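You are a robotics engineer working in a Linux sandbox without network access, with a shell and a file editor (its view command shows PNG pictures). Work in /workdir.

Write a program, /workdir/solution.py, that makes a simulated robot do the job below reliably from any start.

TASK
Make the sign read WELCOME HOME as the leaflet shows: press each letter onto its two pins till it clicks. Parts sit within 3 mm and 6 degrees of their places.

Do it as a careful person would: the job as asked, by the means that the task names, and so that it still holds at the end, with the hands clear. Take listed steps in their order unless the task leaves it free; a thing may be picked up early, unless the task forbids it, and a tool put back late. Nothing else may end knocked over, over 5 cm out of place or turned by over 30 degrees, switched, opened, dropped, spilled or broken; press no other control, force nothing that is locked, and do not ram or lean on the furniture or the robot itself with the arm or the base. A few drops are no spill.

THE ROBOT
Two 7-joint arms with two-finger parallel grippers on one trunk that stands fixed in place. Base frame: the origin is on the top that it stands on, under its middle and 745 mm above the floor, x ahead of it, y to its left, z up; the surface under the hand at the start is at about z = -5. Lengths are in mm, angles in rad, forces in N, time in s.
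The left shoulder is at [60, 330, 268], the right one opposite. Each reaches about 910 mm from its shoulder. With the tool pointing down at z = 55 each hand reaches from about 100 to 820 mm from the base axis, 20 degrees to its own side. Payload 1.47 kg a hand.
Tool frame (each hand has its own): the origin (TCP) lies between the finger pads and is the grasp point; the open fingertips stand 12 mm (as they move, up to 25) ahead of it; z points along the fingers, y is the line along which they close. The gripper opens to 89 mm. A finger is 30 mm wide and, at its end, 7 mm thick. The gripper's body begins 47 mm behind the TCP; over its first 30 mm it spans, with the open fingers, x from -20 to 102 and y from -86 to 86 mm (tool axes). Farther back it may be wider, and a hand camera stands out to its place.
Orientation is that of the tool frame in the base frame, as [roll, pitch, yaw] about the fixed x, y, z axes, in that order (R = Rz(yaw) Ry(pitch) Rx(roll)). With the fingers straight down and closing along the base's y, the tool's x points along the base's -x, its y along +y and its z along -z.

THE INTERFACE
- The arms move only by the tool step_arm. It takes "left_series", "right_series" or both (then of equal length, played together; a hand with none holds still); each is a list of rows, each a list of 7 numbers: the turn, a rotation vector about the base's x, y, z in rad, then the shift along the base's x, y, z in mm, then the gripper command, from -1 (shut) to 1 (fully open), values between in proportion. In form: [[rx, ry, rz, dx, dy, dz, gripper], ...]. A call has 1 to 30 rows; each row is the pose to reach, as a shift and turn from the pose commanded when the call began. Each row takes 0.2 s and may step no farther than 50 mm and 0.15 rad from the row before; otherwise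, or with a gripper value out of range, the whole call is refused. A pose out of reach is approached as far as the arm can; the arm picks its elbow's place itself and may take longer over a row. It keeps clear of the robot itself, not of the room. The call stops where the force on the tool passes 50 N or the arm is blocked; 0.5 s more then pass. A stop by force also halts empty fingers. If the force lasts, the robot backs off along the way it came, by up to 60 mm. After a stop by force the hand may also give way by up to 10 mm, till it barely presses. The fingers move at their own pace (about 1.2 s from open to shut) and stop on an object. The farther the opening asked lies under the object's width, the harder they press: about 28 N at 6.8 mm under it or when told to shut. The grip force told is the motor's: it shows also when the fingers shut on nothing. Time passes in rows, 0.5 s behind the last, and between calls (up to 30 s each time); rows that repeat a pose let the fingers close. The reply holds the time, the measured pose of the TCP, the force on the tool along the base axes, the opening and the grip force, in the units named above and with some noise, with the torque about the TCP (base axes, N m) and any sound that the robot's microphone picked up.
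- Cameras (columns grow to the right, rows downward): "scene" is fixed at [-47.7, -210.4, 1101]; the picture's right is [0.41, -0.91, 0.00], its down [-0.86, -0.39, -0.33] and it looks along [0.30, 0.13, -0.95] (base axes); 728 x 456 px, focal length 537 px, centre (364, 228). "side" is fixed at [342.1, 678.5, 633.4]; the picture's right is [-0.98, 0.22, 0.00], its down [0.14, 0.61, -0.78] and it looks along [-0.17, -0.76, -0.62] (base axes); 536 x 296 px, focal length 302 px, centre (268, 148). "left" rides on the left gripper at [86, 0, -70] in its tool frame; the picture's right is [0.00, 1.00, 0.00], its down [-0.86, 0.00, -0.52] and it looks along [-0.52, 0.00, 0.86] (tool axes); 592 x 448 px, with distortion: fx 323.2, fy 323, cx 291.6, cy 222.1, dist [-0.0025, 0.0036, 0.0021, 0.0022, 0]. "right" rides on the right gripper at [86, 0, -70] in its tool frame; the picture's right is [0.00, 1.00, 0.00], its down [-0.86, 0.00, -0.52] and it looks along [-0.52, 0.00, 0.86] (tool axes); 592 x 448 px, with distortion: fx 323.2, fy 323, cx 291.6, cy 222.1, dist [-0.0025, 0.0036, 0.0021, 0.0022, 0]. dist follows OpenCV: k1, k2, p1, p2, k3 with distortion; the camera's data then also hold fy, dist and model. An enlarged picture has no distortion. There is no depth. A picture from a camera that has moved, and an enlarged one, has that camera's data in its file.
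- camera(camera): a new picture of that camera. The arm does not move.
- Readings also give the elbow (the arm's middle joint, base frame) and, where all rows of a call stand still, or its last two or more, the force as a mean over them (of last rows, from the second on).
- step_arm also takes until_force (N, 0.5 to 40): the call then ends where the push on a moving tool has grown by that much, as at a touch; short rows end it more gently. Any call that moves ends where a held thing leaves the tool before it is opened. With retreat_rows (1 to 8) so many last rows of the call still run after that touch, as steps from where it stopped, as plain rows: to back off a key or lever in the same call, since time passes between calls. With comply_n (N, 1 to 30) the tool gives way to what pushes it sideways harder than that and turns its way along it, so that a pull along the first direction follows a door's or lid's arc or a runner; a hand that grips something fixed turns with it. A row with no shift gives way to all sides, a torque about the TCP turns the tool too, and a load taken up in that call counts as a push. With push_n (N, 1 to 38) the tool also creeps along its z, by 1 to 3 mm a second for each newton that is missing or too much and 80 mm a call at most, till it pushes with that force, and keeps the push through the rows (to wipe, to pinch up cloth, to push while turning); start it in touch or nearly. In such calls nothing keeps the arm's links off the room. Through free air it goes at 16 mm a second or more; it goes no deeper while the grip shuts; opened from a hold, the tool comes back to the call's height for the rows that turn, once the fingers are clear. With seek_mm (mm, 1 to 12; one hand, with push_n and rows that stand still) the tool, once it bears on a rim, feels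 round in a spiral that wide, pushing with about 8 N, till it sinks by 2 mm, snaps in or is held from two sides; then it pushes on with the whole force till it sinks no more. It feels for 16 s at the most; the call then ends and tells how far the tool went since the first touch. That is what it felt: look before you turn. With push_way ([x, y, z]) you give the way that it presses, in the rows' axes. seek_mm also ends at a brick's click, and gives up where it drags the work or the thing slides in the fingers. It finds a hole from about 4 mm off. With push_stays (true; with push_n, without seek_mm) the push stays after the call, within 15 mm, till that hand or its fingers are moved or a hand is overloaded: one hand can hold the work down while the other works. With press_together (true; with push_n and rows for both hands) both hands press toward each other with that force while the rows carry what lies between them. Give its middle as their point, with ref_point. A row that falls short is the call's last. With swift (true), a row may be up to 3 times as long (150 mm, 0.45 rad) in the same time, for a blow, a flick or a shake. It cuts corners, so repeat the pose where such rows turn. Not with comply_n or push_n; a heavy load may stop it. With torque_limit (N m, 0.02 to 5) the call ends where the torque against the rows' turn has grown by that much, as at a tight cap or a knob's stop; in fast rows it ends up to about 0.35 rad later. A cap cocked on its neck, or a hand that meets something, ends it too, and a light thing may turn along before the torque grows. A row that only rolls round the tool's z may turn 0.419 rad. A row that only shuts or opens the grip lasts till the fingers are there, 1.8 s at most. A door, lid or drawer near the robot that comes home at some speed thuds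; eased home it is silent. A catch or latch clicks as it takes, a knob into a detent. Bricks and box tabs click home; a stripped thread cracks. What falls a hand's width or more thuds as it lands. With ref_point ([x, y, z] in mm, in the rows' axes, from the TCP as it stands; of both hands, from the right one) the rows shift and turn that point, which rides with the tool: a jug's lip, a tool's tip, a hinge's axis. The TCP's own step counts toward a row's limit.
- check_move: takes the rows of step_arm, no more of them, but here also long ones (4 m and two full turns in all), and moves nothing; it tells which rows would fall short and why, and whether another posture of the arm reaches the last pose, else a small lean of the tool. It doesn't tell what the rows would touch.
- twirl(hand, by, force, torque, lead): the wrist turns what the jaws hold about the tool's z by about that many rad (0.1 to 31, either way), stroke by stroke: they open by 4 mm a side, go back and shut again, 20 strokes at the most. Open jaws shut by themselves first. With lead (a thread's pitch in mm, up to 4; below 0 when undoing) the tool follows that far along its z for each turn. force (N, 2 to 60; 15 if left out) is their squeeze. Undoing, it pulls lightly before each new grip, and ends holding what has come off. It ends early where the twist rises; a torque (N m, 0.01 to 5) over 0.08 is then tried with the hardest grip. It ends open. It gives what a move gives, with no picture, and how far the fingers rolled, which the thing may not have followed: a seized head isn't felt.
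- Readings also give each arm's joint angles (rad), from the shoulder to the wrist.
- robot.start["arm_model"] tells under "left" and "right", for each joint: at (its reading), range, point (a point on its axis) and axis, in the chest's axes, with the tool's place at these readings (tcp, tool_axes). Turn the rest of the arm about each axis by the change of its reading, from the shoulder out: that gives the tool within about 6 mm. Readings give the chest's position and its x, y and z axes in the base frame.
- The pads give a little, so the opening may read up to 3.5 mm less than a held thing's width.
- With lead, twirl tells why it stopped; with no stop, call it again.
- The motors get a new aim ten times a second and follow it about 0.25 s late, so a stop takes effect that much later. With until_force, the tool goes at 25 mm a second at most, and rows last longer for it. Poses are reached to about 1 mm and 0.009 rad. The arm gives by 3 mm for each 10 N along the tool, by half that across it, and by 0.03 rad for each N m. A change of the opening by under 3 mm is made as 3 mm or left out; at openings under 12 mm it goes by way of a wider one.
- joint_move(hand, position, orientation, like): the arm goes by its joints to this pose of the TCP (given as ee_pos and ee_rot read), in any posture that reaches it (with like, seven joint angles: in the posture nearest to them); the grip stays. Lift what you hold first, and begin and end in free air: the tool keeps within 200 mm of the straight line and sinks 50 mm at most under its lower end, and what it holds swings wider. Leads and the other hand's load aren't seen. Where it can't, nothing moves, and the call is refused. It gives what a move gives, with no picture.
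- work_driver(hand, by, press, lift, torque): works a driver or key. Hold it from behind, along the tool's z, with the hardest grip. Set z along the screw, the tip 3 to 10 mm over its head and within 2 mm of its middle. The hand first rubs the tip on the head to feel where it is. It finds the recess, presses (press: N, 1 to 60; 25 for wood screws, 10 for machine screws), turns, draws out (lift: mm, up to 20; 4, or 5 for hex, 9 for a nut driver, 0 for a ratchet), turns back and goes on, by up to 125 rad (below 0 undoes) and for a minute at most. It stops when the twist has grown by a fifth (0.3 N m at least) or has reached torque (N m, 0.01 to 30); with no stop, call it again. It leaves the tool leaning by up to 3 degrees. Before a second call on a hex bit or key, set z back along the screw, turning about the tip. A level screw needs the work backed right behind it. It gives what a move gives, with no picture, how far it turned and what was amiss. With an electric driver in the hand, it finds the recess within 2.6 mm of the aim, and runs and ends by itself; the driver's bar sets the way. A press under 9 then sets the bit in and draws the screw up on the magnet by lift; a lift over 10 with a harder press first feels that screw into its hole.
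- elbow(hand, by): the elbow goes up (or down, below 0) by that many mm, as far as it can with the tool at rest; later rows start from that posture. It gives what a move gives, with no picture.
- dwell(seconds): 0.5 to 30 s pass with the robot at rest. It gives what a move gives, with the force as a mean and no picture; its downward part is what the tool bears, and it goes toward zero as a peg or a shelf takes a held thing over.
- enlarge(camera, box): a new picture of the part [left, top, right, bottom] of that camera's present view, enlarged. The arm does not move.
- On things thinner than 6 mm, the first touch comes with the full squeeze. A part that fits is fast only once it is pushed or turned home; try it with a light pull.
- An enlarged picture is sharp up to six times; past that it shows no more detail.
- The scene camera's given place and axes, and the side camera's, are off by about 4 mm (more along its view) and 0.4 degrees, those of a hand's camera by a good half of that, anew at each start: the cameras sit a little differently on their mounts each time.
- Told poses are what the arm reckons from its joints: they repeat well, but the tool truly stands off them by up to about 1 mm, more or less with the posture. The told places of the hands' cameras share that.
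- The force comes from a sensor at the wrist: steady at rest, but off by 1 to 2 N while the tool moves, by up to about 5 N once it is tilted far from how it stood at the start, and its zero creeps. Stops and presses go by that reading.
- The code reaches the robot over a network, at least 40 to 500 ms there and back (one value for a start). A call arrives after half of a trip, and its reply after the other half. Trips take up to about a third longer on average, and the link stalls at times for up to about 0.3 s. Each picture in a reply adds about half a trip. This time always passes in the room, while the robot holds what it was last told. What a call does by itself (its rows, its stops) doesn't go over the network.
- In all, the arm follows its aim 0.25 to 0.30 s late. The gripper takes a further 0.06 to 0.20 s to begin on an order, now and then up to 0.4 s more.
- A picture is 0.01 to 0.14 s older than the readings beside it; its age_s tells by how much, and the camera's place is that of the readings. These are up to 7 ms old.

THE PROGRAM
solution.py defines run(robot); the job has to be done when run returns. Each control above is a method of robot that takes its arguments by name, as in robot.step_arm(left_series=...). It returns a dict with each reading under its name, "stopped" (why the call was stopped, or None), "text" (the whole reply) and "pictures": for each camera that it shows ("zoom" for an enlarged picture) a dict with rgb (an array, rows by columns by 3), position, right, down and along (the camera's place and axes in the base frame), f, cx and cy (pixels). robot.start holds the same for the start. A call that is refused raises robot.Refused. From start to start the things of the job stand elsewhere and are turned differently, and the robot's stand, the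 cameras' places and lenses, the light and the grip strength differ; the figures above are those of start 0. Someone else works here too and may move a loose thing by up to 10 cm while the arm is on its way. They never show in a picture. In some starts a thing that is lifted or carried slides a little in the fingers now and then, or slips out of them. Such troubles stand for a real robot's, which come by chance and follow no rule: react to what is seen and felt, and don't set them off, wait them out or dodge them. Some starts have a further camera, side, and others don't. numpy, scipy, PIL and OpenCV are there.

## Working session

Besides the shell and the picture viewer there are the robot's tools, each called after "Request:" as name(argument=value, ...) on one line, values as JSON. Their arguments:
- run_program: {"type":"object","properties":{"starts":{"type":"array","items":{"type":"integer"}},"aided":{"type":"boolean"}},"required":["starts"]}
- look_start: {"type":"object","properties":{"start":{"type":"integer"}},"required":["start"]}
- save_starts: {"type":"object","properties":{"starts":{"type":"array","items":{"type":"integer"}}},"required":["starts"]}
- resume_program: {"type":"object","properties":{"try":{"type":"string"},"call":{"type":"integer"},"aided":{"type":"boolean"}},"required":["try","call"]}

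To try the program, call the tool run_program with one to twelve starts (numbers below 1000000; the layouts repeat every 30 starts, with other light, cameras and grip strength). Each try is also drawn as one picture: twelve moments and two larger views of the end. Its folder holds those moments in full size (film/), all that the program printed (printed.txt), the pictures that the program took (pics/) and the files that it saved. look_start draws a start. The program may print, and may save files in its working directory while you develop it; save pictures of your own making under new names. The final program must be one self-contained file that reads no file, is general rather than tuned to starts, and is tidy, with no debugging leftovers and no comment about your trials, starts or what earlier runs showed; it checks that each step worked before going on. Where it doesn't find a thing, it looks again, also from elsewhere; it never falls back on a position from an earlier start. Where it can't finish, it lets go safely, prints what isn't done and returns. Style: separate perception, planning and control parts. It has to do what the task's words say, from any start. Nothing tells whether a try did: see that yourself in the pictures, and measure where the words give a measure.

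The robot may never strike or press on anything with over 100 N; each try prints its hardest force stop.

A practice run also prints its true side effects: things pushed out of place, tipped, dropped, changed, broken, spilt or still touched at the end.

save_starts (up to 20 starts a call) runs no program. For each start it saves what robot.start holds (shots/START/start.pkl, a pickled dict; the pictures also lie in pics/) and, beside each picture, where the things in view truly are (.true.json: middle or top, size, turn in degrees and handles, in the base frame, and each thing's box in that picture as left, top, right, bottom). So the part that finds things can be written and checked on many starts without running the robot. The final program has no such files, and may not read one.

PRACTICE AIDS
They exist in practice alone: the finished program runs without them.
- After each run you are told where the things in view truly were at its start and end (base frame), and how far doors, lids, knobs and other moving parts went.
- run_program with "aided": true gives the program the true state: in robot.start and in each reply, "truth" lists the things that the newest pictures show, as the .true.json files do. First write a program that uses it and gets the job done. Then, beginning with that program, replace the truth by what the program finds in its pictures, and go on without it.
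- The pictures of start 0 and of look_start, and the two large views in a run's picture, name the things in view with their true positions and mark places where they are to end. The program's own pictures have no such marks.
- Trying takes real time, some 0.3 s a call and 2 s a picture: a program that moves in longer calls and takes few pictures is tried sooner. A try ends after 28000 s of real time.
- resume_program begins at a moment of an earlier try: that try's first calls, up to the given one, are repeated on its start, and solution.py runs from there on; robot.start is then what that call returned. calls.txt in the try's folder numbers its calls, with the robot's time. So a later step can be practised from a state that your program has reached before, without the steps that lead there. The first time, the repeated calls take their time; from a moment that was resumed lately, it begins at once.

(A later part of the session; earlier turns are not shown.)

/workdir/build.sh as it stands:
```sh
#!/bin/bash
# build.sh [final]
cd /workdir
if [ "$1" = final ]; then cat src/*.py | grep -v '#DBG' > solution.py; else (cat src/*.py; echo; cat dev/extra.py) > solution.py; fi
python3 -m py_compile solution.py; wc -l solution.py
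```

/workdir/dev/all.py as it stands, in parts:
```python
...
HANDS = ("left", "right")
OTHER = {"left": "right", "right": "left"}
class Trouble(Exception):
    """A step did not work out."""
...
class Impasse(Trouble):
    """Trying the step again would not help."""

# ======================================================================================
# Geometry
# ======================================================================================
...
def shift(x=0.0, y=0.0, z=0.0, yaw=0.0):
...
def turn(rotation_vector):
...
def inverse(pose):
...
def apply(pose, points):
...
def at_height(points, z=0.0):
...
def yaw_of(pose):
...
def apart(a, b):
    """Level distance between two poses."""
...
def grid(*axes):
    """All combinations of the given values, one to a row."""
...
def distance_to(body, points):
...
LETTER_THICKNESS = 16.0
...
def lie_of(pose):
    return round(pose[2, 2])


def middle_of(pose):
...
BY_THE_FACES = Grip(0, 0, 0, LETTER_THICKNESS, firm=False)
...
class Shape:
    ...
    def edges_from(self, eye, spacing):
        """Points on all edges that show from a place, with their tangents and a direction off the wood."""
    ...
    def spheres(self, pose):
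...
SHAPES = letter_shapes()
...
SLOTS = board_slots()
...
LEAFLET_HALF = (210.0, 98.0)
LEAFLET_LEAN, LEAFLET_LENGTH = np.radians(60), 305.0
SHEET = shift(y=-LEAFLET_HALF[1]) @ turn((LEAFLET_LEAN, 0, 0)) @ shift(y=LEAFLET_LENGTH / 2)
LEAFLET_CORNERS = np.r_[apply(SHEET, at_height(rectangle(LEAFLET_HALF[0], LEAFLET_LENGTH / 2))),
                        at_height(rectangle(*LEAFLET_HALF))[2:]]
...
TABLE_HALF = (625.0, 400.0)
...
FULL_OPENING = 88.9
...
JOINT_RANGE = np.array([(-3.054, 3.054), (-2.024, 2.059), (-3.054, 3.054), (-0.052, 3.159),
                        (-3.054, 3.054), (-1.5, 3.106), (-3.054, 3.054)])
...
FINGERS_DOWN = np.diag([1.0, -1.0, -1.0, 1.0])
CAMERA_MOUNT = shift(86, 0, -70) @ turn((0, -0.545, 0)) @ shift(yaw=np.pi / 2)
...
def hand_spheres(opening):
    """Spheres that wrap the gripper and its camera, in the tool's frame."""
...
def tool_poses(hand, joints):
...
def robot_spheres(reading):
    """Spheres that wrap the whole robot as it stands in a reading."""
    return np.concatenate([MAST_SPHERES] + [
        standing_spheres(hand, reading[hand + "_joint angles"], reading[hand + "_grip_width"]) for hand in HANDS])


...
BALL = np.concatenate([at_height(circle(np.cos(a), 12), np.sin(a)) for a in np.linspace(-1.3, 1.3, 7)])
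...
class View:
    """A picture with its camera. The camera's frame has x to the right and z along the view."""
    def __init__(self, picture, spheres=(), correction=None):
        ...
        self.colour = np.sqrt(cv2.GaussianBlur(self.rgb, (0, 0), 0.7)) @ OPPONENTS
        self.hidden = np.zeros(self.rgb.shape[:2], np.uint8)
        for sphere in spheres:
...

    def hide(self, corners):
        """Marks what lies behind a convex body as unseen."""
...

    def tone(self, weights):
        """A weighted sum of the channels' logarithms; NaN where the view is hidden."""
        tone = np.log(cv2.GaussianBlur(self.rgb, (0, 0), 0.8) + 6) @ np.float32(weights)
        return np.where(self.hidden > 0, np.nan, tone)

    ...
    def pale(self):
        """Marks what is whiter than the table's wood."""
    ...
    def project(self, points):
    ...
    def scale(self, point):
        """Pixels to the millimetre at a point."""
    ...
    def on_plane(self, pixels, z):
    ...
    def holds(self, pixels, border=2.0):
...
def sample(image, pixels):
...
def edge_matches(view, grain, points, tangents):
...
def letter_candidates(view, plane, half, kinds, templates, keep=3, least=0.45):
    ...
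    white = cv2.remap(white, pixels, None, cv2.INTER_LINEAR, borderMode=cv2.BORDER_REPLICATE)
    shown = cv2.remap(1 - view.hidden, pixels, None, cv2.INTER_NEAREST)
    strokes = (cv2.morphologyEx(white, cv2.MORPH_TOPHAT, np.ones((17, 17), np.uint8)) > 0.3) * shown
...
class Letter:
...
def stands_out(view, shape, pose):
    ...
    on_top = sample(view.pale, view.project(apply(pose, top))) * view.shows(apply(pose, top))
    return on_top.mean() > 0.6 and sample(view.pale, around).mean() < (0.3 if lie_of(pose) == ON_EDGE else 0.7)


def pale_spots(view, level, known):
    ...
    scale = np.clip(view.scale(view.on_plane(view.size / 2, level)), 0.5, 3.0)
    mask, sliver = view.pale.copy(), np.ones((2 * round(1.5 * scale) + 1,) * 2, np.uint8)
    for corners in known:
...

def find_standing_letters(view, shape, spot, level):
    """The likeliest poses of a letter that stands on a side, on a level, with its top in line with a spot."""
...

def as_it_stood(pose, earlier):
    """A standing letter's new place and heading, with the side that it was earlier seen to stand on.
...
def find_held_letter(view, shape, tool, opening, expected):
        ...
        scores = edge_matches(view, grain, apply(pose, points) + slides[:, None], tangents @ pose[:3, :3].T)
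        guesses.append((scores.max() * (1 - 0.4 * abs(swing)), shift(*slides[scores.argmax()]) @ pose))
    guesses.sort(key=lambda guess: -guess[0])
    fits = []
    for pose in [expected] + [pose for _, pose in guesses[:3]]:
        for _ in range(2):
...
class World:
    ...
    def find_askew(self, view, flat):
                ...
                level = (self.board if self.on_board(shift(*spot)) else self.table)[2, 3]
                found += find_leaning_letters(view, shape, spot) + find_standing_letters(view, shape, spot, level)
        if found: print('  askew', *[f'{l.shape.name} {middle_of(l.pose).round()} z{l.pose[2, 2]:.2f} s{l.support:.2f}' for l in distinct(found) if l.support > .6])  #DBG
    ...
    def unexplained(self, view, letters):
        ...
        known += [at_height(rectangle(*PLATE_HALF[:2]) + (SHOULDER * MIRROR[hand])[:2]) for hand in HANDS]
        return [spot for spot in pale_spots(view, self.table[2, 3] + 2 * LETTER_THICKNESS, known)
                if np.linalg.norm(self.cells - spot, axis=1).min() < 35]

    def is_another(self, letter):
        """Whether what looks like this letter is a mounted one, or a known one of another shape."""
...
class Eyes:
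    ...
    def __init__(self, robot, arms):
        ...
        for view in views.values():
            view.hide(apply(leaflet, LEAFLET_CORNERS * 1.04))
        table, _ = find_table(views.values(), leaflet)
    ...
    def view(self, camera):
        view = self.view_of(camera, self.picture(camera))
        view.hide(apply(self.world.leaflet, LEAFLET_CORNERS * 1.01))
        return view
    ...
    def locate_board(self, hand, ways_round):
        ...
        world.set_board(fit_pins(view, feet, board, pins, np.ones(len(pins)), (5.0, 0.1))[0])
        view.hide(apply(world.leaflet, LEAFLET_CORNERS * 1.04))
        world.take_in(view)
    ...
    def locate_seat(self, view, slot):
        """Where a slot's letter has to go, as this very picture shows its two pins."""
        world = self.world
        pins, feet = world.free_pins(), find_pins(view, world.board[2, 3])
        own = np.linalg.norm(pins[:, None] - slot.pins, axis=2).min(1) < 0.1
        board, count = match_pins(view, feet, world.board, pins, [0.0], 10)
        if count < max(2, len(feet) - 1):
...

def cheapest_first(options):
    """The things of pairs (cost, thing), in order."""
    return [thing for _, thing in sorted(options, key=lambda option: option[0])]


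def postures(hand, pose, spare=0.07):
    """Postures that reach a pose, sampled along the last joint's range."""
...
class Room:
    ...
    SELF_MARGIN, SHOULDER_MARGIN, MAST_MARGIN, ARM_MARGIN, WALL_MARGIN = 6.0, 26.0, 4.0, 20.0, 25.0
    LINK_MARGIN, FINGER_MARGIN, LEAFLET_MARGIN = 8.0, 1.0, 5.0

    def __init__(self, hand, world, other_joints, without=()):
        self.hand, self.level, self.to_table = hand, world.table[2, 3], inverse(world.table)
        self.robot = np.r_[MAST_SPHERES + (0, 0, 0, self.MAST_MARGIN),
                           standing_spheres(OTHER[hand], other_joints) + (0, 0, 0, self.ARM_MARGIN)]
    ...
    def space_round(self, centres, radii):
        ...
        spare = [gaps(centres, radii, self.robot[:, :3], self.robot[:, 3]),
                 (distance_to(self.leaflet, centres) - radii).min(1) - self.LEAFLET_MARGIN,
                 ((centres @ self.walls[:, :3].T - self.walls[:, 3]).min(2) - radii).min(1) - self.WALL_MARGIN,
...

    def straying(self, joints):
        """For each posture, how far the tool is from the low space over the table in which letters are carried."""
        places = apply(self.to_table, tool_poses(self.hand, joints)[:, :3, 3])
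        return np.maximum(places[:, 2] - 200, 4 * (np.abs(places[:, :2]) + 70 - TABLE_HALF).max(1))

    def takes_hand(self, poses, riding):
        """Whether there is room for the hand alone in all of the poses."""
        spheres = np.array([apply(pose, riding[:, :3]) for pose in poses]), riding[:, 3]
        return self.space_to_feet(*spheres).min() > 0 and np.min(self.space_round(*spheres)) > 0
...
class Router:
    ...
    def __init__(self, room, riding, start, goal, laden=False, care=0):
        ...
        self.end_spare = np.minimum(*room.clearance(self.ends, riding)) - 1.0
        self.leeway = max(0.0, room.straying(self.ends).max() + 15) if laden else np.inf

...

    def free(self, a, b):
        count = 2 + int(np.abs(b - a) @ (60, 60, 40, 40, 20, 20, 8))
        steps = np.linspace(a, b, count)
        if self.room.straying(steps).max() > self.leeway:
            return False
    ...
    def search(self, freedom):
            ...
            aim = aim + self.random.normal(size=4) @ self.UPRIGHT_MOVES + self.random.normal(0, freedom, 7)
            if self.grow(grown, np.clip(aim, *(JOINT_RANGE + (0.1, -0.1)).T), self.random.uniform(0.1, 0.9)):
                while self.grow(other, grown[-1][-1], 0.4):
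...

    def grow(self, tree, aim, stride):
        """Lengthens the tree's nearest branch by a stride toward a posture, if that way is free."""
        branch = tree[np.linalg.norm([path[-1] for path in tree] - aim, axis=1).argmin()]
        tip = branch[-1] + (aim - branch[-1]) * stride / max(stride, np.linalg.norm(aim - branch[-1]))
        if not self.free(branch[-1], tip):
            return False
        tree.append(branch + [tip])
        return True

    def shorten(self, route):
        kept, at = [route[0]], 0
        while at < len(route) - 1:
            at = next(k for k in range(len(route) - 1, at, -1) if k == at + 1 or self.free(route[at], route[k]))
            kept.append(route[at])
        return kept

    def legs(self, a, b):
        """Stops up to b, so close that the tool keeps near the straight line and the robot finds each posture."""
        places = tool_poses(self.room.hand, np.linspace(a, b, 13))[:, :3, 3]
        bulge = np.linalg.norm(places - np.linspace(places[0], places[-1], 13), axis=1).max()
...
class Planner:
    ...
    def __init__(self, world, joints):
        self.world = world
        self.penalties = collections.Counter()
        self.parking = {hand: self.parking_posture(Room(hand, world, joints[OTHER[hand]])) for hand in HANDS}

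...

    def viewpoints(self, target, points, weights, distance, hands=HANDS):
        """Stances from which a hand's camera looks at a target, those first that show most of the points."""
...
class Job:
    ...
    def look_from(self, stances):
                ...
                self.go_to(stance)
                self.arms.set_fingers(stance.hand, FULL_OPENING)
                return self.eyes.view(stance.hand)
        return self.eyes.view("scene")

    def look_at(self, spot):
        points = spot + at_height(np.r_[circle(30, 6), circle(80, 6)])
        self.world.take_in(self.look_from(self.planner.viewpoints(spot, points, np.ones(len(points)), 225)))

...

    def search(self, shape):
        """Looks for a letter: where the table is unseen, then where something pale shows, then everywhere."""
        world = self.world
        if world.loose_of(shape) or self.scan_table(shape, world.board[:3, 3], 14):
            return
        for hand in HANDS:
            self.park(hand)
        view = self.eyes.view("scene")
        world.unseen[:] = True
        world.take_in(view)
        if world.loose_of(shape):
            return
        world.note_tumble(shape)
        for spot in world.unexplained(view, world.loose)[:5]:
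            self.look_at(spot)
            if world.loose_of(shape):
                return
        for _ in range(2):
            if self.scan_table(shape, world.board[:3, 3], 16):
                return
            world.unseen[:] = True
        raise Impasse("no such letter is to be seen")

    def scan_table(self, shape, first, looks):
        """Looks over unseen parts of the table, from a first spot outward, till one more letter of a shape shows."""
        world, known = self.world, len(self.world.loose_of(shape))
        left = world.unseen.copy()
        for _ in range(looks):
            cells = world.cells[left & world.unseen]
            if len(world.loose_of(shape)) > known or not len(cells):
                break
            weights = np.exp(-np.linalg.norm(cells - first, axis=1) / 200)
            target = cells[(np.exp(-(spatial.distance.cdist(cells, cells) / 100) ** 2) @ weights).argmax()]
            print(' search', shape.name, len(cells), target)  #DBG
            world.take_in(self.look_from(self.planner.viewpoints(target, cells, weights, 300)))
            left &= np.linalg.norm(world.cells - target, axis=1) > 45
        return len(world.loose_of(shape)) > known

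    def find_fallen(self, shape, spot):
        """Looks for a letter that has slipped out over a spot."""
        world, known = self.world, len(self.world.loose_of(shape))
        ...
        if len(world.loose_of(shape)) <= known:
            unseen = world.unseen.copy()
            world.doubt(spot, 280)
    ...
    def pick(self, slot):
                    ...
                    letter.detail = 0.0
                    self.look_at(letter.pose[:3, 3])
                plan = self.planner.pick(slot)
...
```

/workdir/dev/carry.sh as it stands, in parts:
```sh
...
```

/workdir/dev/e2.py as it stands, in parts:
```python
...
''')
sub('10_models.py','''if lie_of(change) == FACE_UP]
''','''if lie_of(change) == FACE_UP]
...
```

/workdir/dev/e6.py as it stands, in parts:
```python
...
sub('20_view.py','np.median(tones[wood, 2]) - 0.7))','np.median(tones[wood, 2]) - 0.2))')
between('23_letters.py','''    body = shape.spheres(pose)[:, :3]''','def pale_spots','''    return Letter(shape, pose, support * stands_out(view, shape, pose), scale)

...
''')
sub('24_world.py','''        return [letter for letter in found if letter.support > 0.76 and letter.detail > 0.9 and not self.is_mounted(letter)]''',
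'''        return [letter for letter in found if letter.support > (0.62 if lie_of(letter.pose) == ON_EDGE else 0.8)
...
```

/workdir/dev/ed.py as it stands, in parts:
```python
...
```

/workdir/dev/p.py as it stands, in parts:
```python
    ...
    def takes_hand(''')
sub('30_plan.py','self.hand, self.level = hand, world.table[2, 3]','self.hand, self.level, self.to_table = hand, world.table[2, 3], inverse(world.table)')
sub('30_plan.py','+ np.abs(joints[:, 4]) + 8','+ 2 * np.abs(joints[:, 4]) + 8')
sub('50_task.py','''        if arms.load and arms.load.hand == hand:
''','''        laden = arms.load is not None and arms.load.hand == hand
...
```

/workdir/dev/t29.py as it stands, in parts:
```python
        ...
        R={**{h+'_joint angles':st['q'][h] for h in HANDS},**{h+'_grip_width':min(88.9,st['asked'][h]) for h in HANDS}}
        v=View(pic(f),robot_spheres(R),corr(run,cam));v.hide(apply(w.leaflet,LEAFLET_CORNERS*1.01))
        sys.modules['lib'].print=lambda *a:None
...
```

```bash
cd /workdir/dev && cp -r ../src /tmp/src_bak6 && cat > e9.py <<'E'
from ed import *
between('30_plan','    def straying(','    def takes_hand','''    def straying(self, joints):
        """For each posture, by how much the tool is too high, too near the table's edge and too near the leaflet to carry a letter."""
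        places = tool_poses(self.hand, joints)[:, :3, 3]
        on_table, by_leaflet = np.abs(apply(self.to_table, places)), np.abs(apply(self.to_leaflet, places))
        return np.c_[on_table[:, 2] - self.HEADROOM, (on_table[:, :2] + 70 - TABLE_HALF).max(1),
                     (LEAFLET_HALF - by_leaflet[:, :2] + 40).min(1)]

''')
sub('30_plan','''    LINK_MARGIN, FINGER_MARGIN, LEAFLET_MARGIN = 8.0, 1.0, 5.0
''','''    LINK_MARGIN, FINGER_MARGIN, LEAFLET_MARGIN = 8.0, 1.0, 5.0
    HEADROOM = 112.0
''')
sub('30_plan','''        self.hand, self.level, self.to_table = hand, world.table[2, 3], inverse(world.table)
''','''        self.hand, self.level = hand, world.table[2, 3]
        self.to_table, self.to_leaflet = inverse(world.table), inverse(world.leaflet)
''')
between('30_plan','        self.leeway = max(0.0','    def free(self','''        self.leeway = np.maximum(room.straying(self.ends).max(0) + 8, 0.0 if laden else np.inf)

    def route(self):
        lifts = (0, 25, 60, 110, 260)[self.care // 2:]
        for freedom in (0.1, 0.4, 0.15, 0.4):
            direct = (self.level_route(lift, taut) for lift in lifts for taut in (0, 1, 0.5, 1.6) if lift < self.leeway[0] + 40)
            route = next((route for route in direct if all(map(self.free, route, route[1:]))), None) or self.search(freedom)
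            if route:
                route = self.shorten(route)
                return [stop for a, b in zip(route, route[1:]) for stop in self.legs(a, b)]
            self.leeway = 3 * self.leeway + (35, 10, 20)
        raise Trouble("no free way for the arm")

''')
sub('30_plan','if self.room.straying(steps).max() > self.leeway:','if (self.room.straying(steps) > self.leeway).any():')
between('30_plan','            if self.grow(grown, np.clip','                while','''            if self.grow(grown, self.levelled(aim), self.random.uniform(0.1, 0.9)):
''')
between('30_plan','    def grow(','    def shorten','''    def grow(self, tree, aim, stride):
        """Lengthens the tree's nearest branch by a stride toward a posture, if that way is free."""
        distances = np.linalg.norm([path[-1] for path in tree] - aim, axis=1)
        branch, distance = tree[distances.argmin()], distances.min()
        tip = aim if distance < stride else self.levelled(branch[-1] + (aim - branch[-1]) * stride / distance)
        if np.linalg.norm(aim - tip) > max(0.0, distance - 0.3 * stride) or not self.free(branch[-1], tip):
            return False
        tree.append(branch + [tip])
        return True

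    def levelled(self, joints):
        """A posture nearby, within the joints' range, with the tool at a height at which it may travel."""
        for _ in range(2):
            height, *nudged = self.room.straying(joints + np.r_[np.zeros((1, 7)), 1e-3 * np.eye(7)])[:, 0]
            slopes = (nudged - height) / 1e-3
            joints = joints + slopes * (np.clip(height, -32, self.leeway[0] - 12) - height) / (slopes @ slopes + 1)
        return np.clip(joints, *(JOINT_RANGE + (0.07, -0.07)).T)

''')
E
python3 e9.py; bash carry.sh
```

```text
sum time, >100, >140, leaflet, foot, edge, cpu, legs [614 99 17 0 2 2 48 356.]
sum time, >100, >140, leaflet, foot, edge, cpu, legs [686 113 15 0 4 3 39 428.]
93 7_start25 O l [275 -80 72.] [151 563 301.] z 306.0 lf 48.0 dq7 0.5 3
94 7_start25 O l [151 563 301.] [273 -77 78.] z 303.0 lf 49.0 dq7 -0.5 3
180 7_start9 E r [ 357 -173 72.] [ 370 -437 182.] z 192.0 lf 156.0 dq7 -1.4 2
181 7_start9 E r [ 151 -563 300.] [ 356 -172 76.] z 307.0 lf 156.0 dq7 2.7 4
182 7_start9 E r [ 357 -172 77.] [ 369 -434 183.] z 191.0 lf 156.0 dq7 -1.4 2
183 7_start9 E r [ 151 -563 300.] [ 355 -175 76.] z 308.0 lf 160.0 dq7 2.5 4
186 7_start9 E l [299 256 301.] [ 42 -92 70.] z 308.0 lf 62.0 dq7 0.8 3
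192 7_start9 E l [299 256 300.] [ 295 -159 70.] z 308.0 lf 53.0 dq7 0.3 3
193 7_start9 E l [299 256 300.] [ 294 -161 71.] z 307.0 lf 70.0 dq7 0.3 3
194 7_start9 E l [299 256 300.] [-194 -74 71.] z 492.0 lf 74.0 dq7 1.5 4
196 7_start9 E r [ 295 -160 71.] [ 150 -562 300.] z 307.0 lf 192.0 dq7 -1.4 3
197 7_start9 E r [ 151 -563 300.] [ 295 -160 70.] z 308.0 lf 192.0 dq7 1.4 3
199 7_start9 E r [ 294 -161 73.] [ 344 -415 184.] z 192.0 lf 193.0 dq7 -0.7 2
```

```bash
cd /workdir/dev && python3 - <<'E'
from ed import *
sub('30_plan','HEADROOM = 112.0','HEADROOM = 96.0')
sub('30_plan','np.clip(height, -32, self.leeway[0] - 12)','np.clip(height, -20, self.leeway[0] - 10)')
sub('30_plan','lifts = (0, 25, 60, 110, 260)','lifts = (0, 12, 45, 110, 260)')
sub('30_plan','lift < self.leeway[0] + 40','lift < self.leeway[0] + 25')
sub('30_plan','[self.care // 2:]','[self.care // 2 * 2:]')
sub('30_plan','3 * self.leeway + (35, 10, 20)','3 * self.leeway + (30, 10, 20)')
E
bash carry.sh | grep -v "30[01]\.\]"
```

```text
sum time, >100, >140, leaflet, foot, edge, cpu, legs [616 25 20 0 1 2 31 381.]
sum time, >100, >140, leaflet, foot, edge, cpu, legs [681 18 15 0 5 3 34 433.]
180 7_start9 E r [ 357 -173 72.] [ 370 -437 182.] z 192.0 lf 156.0 dq7 -1.4 2
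182 7_start9 E r [ 357 -172 77.] [ 369 -434 183.] z 191.0 lf 156.0 dq7 -1.4 2
184 017_start9 NOROUTE
199 7_start9 E r [ 294 -161 73.] [ 344 -415 184.] z 192.0 lf 193.0 dq7 -0.7 2
```

```bash
cd /workdir/dev && cat > t37.py <<'E'
from lib import *
cases=pickle.load(open('cases.pkl','rb'))
for n in map(int,sys.argv[1:]):
  run,st,goal=cases[n];w=world_of(st);l=st['load'];h=l[1];sh=SHAPES[l[0]];print(n,st['q'][h].round(1),goal.round(1),end=' ')
  for k in range(8):
    r=np.r_[hand_spheres((sh.grips+[BY_THE_FACES])[l[2]].width),sh.spheres(inverse(l[3]))];t0=time.time()
    ro=Router(Room(h,w,st['q'][OTHER[h]]),r,st['q'][h],goal,True)
    try: R=ro.route();print(f'z{tool_poses(h,np.array(R))[:,2,3].max():.0f}/{len(R)}/{time.time()-t0:.0f}s',end=' ')
    except Trouble: print('NO',end=' ')
  print(ro.end_spare)
E
OMP_NUM_THREADS=1 python3 t37.py 184 178 167 187 25 63
```

```text
184 [ 2.7  0.2 -0.3  2.3  0.1  0.6  1.2] [ 1.3  0.1  0.3  2.4 -0.1  0.6  0.9] z78/5/2s z79/6/3s z79/4/2s z108/4/6s NO NO z109/5/5s z101/4/6s [12.1   8.56]
178 [ 2.4  0.2 -0.1  2.2  0.   0.7 -0.8] [ 0.3 -0.4 -0.   3.  -0.   0.6  2.6] z74/5/1s z76/4/1s z94/4/5s z76/5/2s z76/5/3s z77/5/1s z77/7/2s z113/5/4s [12.91 10.03]
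167 [ 2.2 -0.3  0.1  2.9  0.1  0.6 -2.6] [ 0.9  0.1  0.3  2.5 -0.   0.6  2. ] z75/4/2s z76/4/3s z75/3/3s z75/3/2s z75/4/1s z75/3/2s z75/3/3s z75/4/2s [42.43 18.2 ]
187 [ 2.4 -0.3  0.   2.9  0.   0.6 -2.3] [ 1.   0.2  0.   2.3 -0.   0.6  0.2] z82/5/0s z82/5/0s z82/5/0s z82/5/0s z82/5/0s z82/5/0s z82/5/0s z82/5/0s [40.6  17.94]
25 [ 2.1 -0.4  0.   2.9  0.1  1.   0.1] [ 0.1  0.1 -0.1  2.4  0.   1.1  0.1] z78/3/2s z90/4/0s z84/3/1s z84/3/1s z84/4/1s z84/4/1s z80/4/1s z83/3/0s [19.36 41.64]
63 [ 1.8 -0.4 -0.   3.   0.   1.1  0. ] [ 1.5  0.1 -0.2  2.4 -0.2  1.1 -0.3] z74/2/0s z72/2/0s z69/3/1s z72/2/0s z77/3/0s z76/3/0s z77/3/0s z73/2/0s [ 8.79 43.61]
```

```bash
cd /workdir/dev && sed -i 's/for freedom in (0.1, 0.4, 0.15, 0.4):/for freedom in (0.1, 0.4, 0.15, 0.15, 0.4):/' ../src/30_plan.py && cat show.py && python3 -c "
from lib import *
print([(t,f.split('_')[-1][0]) for t,n,f in shots('017_start25') if 500<t<760])
print([(t,f.split('_')[-1][0]) for t,n,f in shots('018_start0') if 600<t<1000])"; grep -n "askew C\|pick \[39" ../runs/018_start0/log.txt | head; python3 show.py 017_start25:516.6 018_start0:624.5,645.1
```

```text
from lib import *
# show.py run:time[:n] ...  pictures nearest to those times, with the world's letters drawn in
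ims=[]
for a in sys.argv[1:]:
    run,t0=a.split(':');S=states(run)
    for t0 in t0.split(','):
        t,n,f=min(shots(run),key=lambda s:abs(s[0]-float(t0)));cam=f.split('_')[-1]
        st=[s for s in S if s['t']<t][-1];h=cam if cam in HANDS else st['load'][1] if cam=='zoom' and st['load'] else None
        v=View(pic(f),correction=corr(run,h) if h else None);im=bgr(v);w=world_of(st)
        for l in w.loose: draw(im,v,l.shape,l.pose)
        for s in w.filled: draw(im,v,s.shape,w.seat(s),(0,255,0))
        cv2.putText(im,f'{run} {t} call {n}',(5,14),0,.45,(0,0,255),1);ims.append(im);print(t,n,f)
mont(ims,min(3,len(ims)))
[(500.7, 'l'), (511.1, 'r'), (516.6, 'r'), (522.3, 'r'), (530.7, 'l'), (537.1, 'l'), (545.3, 'r'), (552.4, 'r'), (564.2, 'l'), (568.4, 'l'), (581.7, 'r'), (592.5, 'l'), (602.6, 'r'), (615.5, 'l'), (625.8, 'r'), (629.8, 'r'), (640.7, 'l'), (647.0, 'l'), (657.5, 'z'), (664.7, 's'), (669.4, 'r'), (682.2, 'z'), (687.8, 's'), (693.2, 'r'), (705.9, 'z'), (717.6, 'l'), (720.4, 'l'), (727.7, 'r'), (737.4, 'r'), (746.2, 'l'), (756.9, 'l')]
[(624.5, 'r'), (645.1, 'l'), (662.1, 'r'), (669.1, 'r'), (702.5, 'r'), (713.3, 'r'), (725.5, 'r'), (746.0, 'r'), (781.7, 'l'), (797.3, 'r'), (819.9, 'r'), (841.9, 'r'), (853.8, 'r'), (859.2, 's'), (861.9, 'r'), (876.4, 's'), (885.9, 'r'), (898.8, 'r'), (925.5, 'r'), (936.7, 'z'), (946.8, 'z'), (970.3, 'l'), (994.3, 'z')]
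76: pick [397.56  77.86  19.86] 44 left 0 lie 1 lean 0.8 play 7.0 cost -46.1 2.1
84: pick [398.31  78.06  18.57] 44 right 0 lie 1 lean 0.4 play 14.0 cost -42.9 0.1
103: pick [392.78 134.11  12.1 ] -80 right 0 lie 1 lean 0.0 play 14.0 cost 0.7 0.1
164: pick [393.19 191.69  11.77] 45 right 0 lie 1 lean 0.0 play 14.0 cost 0.8 0.1
233:  askew C [396. -44.  17.] z0.00 s0.75
240:  askew C [407. 270.   5.] z1.00 s0.75
250:  askew C [   9. -235.    4.] z1.00 s0.78 C [396. -39.  22.] z-0.00 s0.75
259:  askew C [ -19. -388.   21.] z0.07 s0.81
267:  askew C [395. -45.  18.] z-0.00 s0.63
284:  askew C [ -16. -389.   22.] z-0.14 s0.74
516.6 310 /workdir/runs/017_start25/pics/355_right
624.5 313 /workdir/runs/018_start0/pics/362_right
645.1 320 /workdir/runs/018_start0/pics/370_left
```

View /workdir/dev/m.png

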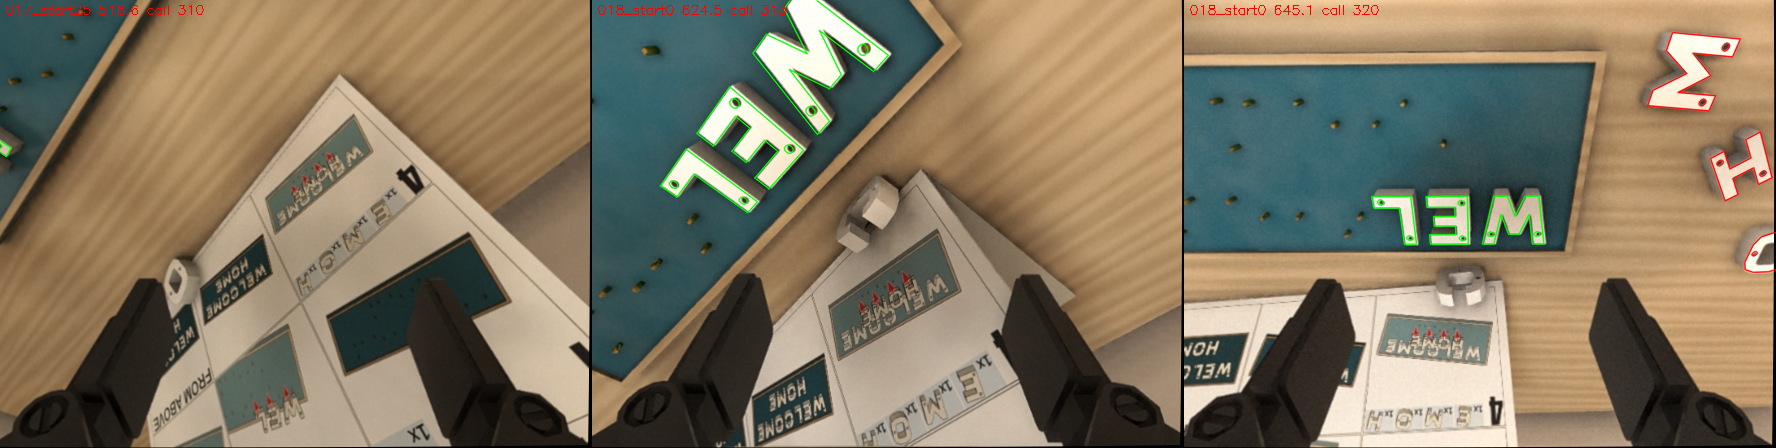

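```bash
cd /workdir/dev && cat > e10.py <<'E'
from ed import *
sub('10_models','''    return round(pose[2, 2])''','''    return int(pose[2, 2] / 0.62)''')
between('20_view','        self.hidden = np.zeros','    def tone','''        self.masked = np.zeros(self.rgb.shape[:2], np.uint8)
        for sphere in spheres:
            if (sphere[:3] - self.eye) @ self.pose[:3, 2] > sphere[3] + 15:
                self.mask(sphere[:3] + BALL * (sphere[3] + 0.006 * np.linalg.norm(sphere[:3] - self.eye)))
        self.hidden, self.sheet = self.masked.copy(), np.eye(4)

    def mask(self, corners):
        """Marks the part of the picture that a convex body fills."""
        depths = (corners - self.eye) @ self.pose[:3, 2] - 12.0
        ahead = depths > 0
        cuts = [a + (b - a) * near / (near - far) for b, far in zip(corners[~ahead], depths[~ahead])
                for a, near in zip(corners[ahead], depths[ahead])]
        if ahead.any():
            outline = self.project(np.vstack([corners[ahead], *cuts])).round().astype(np.int32)
            cv2.fillConvexPoly(self.masked, cv2.convexHull(outline), 1)

    def mask_leaflet(self, leaflet, growth):
        self.mask(apply(leaflet, LEAFLET_CORNERS * growth))
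        self.sheet = leaflet @ SHEET

    def shows(self, points):
        """Which points are in the picture, and behind neither the robot nor the leaflet."""
        pixels, to_sheet = self.project(points), inverse(self.sheet)
        in_front = (apply(to_sheet, points)[..., 2] > -4) & (apply(to_sheet, self.eye)[2] > 0)
        return self.holds(pixels) & (np.where(in_front, sample(self.hidden, pixels), sample(self.masked, pixels)) == 0)

''')
sub('20_view','NaN where the view is hidden','NaN where the picture is masked')
sub('20_view','np.where(self.hidden > 0, np.nan, tone)','np.where(self.masked > 0, np.nan, tone)')
sub('23_letters','cv2.remap(1 - view.hidden,','cv2.remap(1 - view.masked,')
sub('23_letters','sample(view.pale, around).mean()','sample(view.pale & ~view.masked, around).mean()')
sub('23_letters','mask, sliver = view.pale.copy(),','mask, sliver = view.pale & ~view.masked,')
between('23_letters','def find_standing_letters','def as_it_stood','''def standing_poses(view, shape, spot, level):
    """Poses of a letter that stands on a side, on a level, with its top in line with a spot."""
    for stand, yaw in itertools.product(shape.stands, np.radians(np.arange(0, 180 if shape.reversible else 360, 7.5))):
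        top = view.on_plane(view.project(spot), level + 0.8 * apply(stand, shape.corners)[:, 2].max())
        yield shift(*top[:2], level, yaw) @ stand


def propped_poses(shape, spot, leaflet):
    """Poses of a letter that leans on the leaflet's sheet, if the spot is at its foot."""
    x, y, _ = apply(inverse(leaflet), spot)
    foot = leaflet @ shift(x, -LEAFLET_HALF[1]) @ turn((LEAFLET_LEAN - np.pi / 2, 0, 0)) @ shift(y=-LETTER_THICKNESS / 2)
    near = abs(x) < LEAFLET_HALF[0] and abs(y + LEAFLET_HALF[1]) < 40
    return [foot @ shift(yaw=yaw) @ stand for stand in shape.stands for yaw in (0, np.pi) if near]


def find_standing_letters(view, shape, poses):
    """The likeliest letters that stand about as in one of these poses."""
    grain, guesses = view.grain(0.8 * view.scale(poses[0][:3, 3])), []
    slides = at_height(grid(*[np.arange(-24, 25, 2.0)] * 2))
    for pose in poses:
        points, tangents, _ = shape.edges_from(apply(inverse(pose), view.eye), 3.0)
        scores = edge_matches(view, grain, apply(pose, points) + slides[:, None], tangents @ pose[:3, :3].T)
        guesses.append((-scores.max() * len(points) ** 0.3, shift(*slides[scores.argmax()]) @ pose))
    return [fit_freely(view, shape, pose) for pose in cheapest_first(guesses)[:6]]


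''')
sub('23_letters','''        guesses.append((scores.max() * (1 - 0.4 * abs(swing)), shift(*slides[scores.argmax()]) @ pose))
    guesses.sort(key=lambda guess: -guess[0])
    fits = []
    for pose in [expected] + [pose for _, pose in guesses[:3]]:''','''        guesses.append((scores.max() * (0.4 * abs(swing) - 1), shift(*slides[scores.argmax()]) @ pose))
    fits = []
    for pose in [expected] + cheapest_first(guesses)[:3]:''')
F='''def cheapest_first(options):
    """The things of pairs (cost, thing), in order."""
    return [thing for _, thing in sorted(options, key=lambda option: option[0])]


'''
sub('30_plan',F,'')
sub('00_head','''# ======================================================================================
# Geometry''',F+'''# ======================================================================================
# Geometry''')
sub('24_world','''                found += find_leaning_letters(view, shape, spot) + find_standing_letters(view, shape, spot, level)''','''                poses = [*standing_poses(view, shape, spot, level), *propped_poses(shape, spot, self.leaflet)]
                found += find_leaning_letters(view, shape, spot) + find_standing_letters(view, shape, poses)''')
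sub('24_world','view.hide(apply(leaflet, LEAFLET_CORNERS * 1.04))','view.mask_leaflet(leaflet, 1.04)')
sub('24_world','view.hide(apply(self.world.leaflet, LEAFLET_CORNERS * 1.01))','view.mask_leaflet(self.world.leaflet, 1.02)')
sub('24_world','view.hide(apply(world.leaflet, LEAFLET_CORNERS * 1.04))','view.mask_leaflet(world.leaflet, 1.04)')
E
python3 e10.py; sed -i 's/v.hide(apply(w.leaflet,LEAFLET_CORNERS\*1.01))/v.mask_leaflet(w.leaflet,1.02)/' t27.py t29.py; grep -n "\.hide(" ../src/*; python3 t27.py 017_start25:O:511.1,516.6,522.3 018_start0:C:624,645,662
```

```text
017_start25 511.1 0 0.2s
017_start25 516.6 1 0.3s
017_start25 522.3 0 0.7s
  askew C [396. -44.  17.] z0.00 s0.83
018_start0 624.5 3 14.0s
  askew C [396. -44.  17.] z-0.00 s0.78
018_start0 645.1 2 9.6s
  askew
018_start0 662.1 1 4.8s
```

View /workdir/dev/m.png

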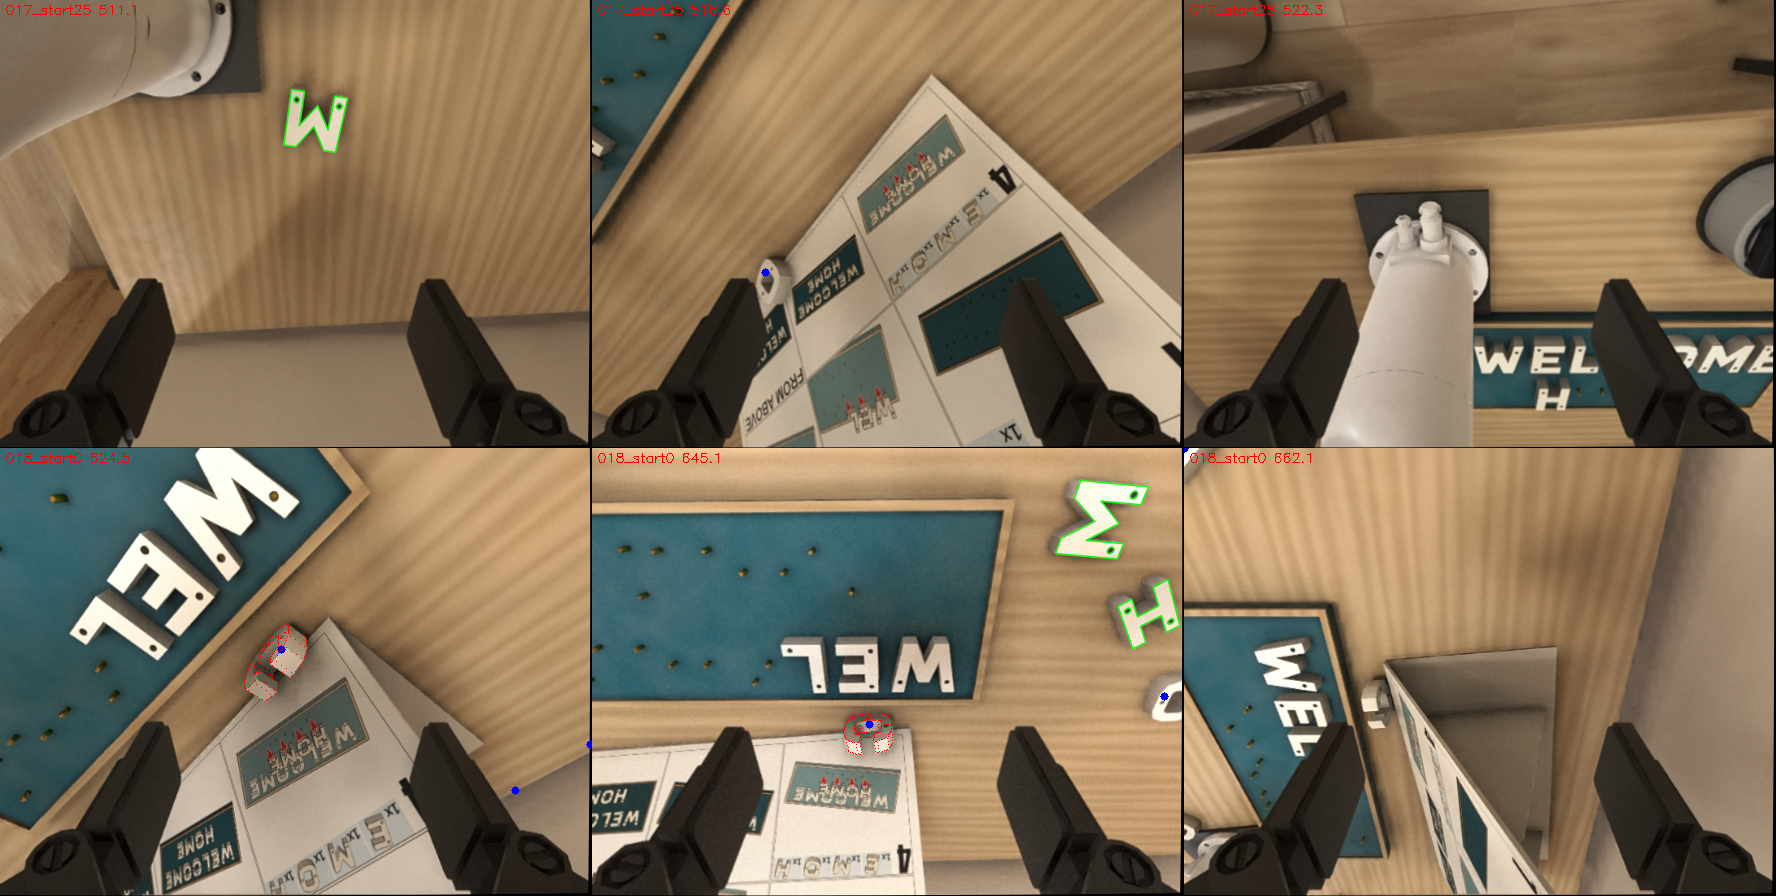

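```bash
cd /workdir/dev && cat > e11.py <<'E'
from ed import *
between('50_task','    def search(self, shape)','    def find_fallen','''    def search(self, shape):
        """Looks for a letter: where the table is unseen, then from above with the arms aside, then everywhere."""
        world = self.world
        if world.loose_of(shape) or self.scan_table(shape, world.board[:3, 3], 14):
            return
        for hand in HANDS:
            self.park(hand)
        world.unseen[:] = True
        world.note_tumble(shape)
        if self.turns_up(shape, self.eyes.view("scene"), []):
            return
        for _ in range(2):
            if self.scan_table(shape, world.board[:3, 3], 16):
                return
            world.unseen[:] = True
        raise Impasse("no such letter is to be seen")

    def scan_table(self, shape, first, looks):
        """Looks over unseen parts of the table, from a first spot outward, till one more letter of a shape shows."""
        world, left, checked = self.world, self.world.unseen.copy(), []
        for _ in range(looks):
            cells = world.cells[left & world.unseen]
            if not len(cells):
                break
            weights = np.exp(-np.linalg.norm(cells - first, axis=1) / 200)
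            target = cells[(np.exp(-(spatial.distance.cdist(cells, cells) / 100) ** 2) @ weights).argmax()]
            print(' search', shape.name, len(cells), target)  #DBG
            if self.turns_up(shape, self.look_from(self.planner.viewpoints(target, cells, weights, 300)), checked):
                return True
            left &= np.linalg.norm(world.cells - target, axis=1) > 45
        return False

    def turns_up(self, shape, view, checked):
        """Whether one more letter of a shape shows in a picture, or on a closer look at what is unclear in it."""
        world, known = self.world, len(self.world.loose_of(shape))
        world.take_in(view)
        for spot in world.unexplained(view, world.loose)[:4 * (shape in world.tumbled)]:
            if len(world.loose_of(shape)) <= known and all(np.linalg.norm(spot - other) > 50 for other in checked):
                print(' closer', spot)  #DBG
                checked.append(spot)
                world.take_in(self.look_at(spot))
        return len(world.loose_of(shape)) > known

''')
between('50_task','        world, known = self.world, len(self.world.loose_of(shape))\n        world.note_tumble','            unseen = world.unseen.copy()','''        world = self.world
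        world.note_tumble(shape)
        if not self.turns_up(shape, self.look_at(spot), []):
''')
sub('50_task','''        self.world.take_in(self.look_from(self.planner.viewpoints(spot, points, np.ones(len(points)), 225)))''','''        return self.look_from(self.planner.viewpoints(spot, points, np.ones(len(points)), 225))''')
sub('50_task','''                    self.look_at(letter.pose[:3, 3])''','''                    world.take_in(self.look_at(letter.pose[:3, 3]))''')
sub('50_task','''                self.arms.set_fingers(stance.hand, FULL_OPENING)
''','''                self.arms.set_fingers(stance.hand, FULL_OPENING)
                self.planner.lookouts.append(stance.poses[0] @ CAMERA_MOUNT)
''')
sub('30_plan','''        self.penalties = collections.Counter()
''','''        self.penalties, self.lookouts = collections.Counter(), []
''')
between('30_plan','    def viewpoints(',None,'''    def viewpoints(self, target, points, weights, distance):
        """Stances from which a hand's camera looks at a target; fresh ones that show most of the points come first."""
        options = []
        for room, (yaw, slant) in itertools.product(map(self.room, HANDS), grid(np.arange(8) * np.pi / 4, (0.15, 0.5))):
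            eye = shift(*target, yaw + yaw_of(self.world.board)) @ shift(np.sin(slant) * distance, 0, np.cos(slant) * distance)
            stance = room.stance([eye @ FINGERS_DOWN @ shift(*-CAMERA_MOUNT[:3, 3])], FULL_OPENING)
            share = weights @ room.sees(stance.joints, points) / weights.sum() if stance else 0.0
            if share > 0:
                staleness = sum(apart(eye, earlier) < 70 for earlier in self.lookouts)
                options.append((0.06 * stance.cost + 0.1 * slant - share * 0.85 ** staleness, stance))
        return cheapest_first(options)


''')
between('24_world','        return [spot for spot in pale_spots','    def is_another','''        spots = pale_spots(view, self.table[2, 3] + 2 * LETTER_THICKNESS, known)
        behind = [apply(inverse(self.table), view.on_plane(view.project(spot), self.table[2, 3])) for spot in spots]
        return [spot for spot, ground in zip(spots, behind)
                if np.linalg.norm(self.cells - spot, axis=1).min() < 40 and (np.abs(ground[:2]) + 12 < TABLE_HALF).all()]

''')
sub('30_plan','''(distance_to(self.leaflet, centres) - radii).min(1) - self.LEAFLET_MARGIN,''','''(distance_to(self.leaflet, centres) - radii - np.where(slim, 0.3, 1) * self.LEAFLET_MARGIN).min(1),''')
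E
python3 e11.py; cat > t38.py <<'E'
from lib import *
run='017_start25';S=states(run);t,n,f=min(shots(run),key=lambda s:abs(s[0]-516.6));st=[s for s in S if s['t']<t][-1];w=world_of(st)
R={**{h+'_joint angles':st['q'][h] for h in HANDS},**{h+'_grip_width':min(88.9,st['asked'][h]) for h in HANDS}}
v=View(pic(f),robot_spheres(R),corr(run,'right'));v.mask_leaflet(w.leaflet,1.02);sh=SHAPES['O']
for s in w.unexplained(v,w.loose):
    print(s,v.scale(s))
    L=find_standing_letters(v,sh,[*standing_poses(v,sh,s,w.table[2,3]),*propped_poses(sh,s,w.leaflet)])
    for l in L: print(middle_of(l.pose),l.pose[2,2].round(2),l.support)
p=Planner(w,st['q']);w.loose=[l for l in w.loose if l.shape is not sh]
for nm in 'OEWLC':
  sh=SHAPES[nm];slot=[k for k in SLOTS if k.shape is sh][-1];w.filled=[];o=[]
  for P in propped_poses(sh,s,w.leaflet)[:8]:
    w.loose=[Letter(sh,P,1,2)];pl=p.pick(slot)
    o.append(f"{P[2,2]:.1f}:"+(f"{(sh.grips+[BY_THE_FACES]).index(pl[1].grip)}/{pl[2].cost:.0f}" if pl else 'NONE'))
  print(nm,*o)
E
OMP_NUM_THREADS=1 python3 t38.py
```

```text
[ 480.54 -189.73   26.66] 0.8857633078971628
[ 495.53 -198.88   21.66] 0.53 0.691566265060241
[ 495.43 -198.47   22.09] -0.53 0.689156626506024
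[ 495.43 -198.47   22.09] -0.53 0.689156626506024
[ 495.53 -198.88   21.66] 0.53 0.691566265060241
[ 495.77 -199.37   21.12] -0.48 0.3886255924170616
[ 495.66 -199.12   21.43] 0.47 0.3877068557919622
O 0.5:0/6 -0.5:0/4 0.5:0/6 -0.5:0/4 0.5:1/6 -0.5:1/4 0.5:1/6 -0.5:1/4
E 0.5:0/6 -0.5:0/5 0.5:1/7 -0.5:1/4 0.5:2/6 -0.5:2/4 0.5:0/7 -0.5:0/4
W 0.5:3/4 -0.5:3/4 0.5:2/6 -0.5:2/4 0.5:0/6 -0.5:1/4 0.5:3/5 -0.5:3/4
L 0.5:1/5 -0.5:1/5 0.5:0/6 -0.5:0/5 0.5:1/6 -0.5:1/4 0.5:3/4 -0.5:3/4
C 0.5:0/5 -0.5:0/6 0.5:1/6 -0.5:1/5 0.5:1/6 -0.5:1/5 0.5:1/6 -0.5:1/4
```

```bash
cd /workdir && ./build.sh && cat dev/drop.py >> solution.py && python3 -m pyflakes solution.py 2>/dev/null | head
```

```text
2370 solution.py
```

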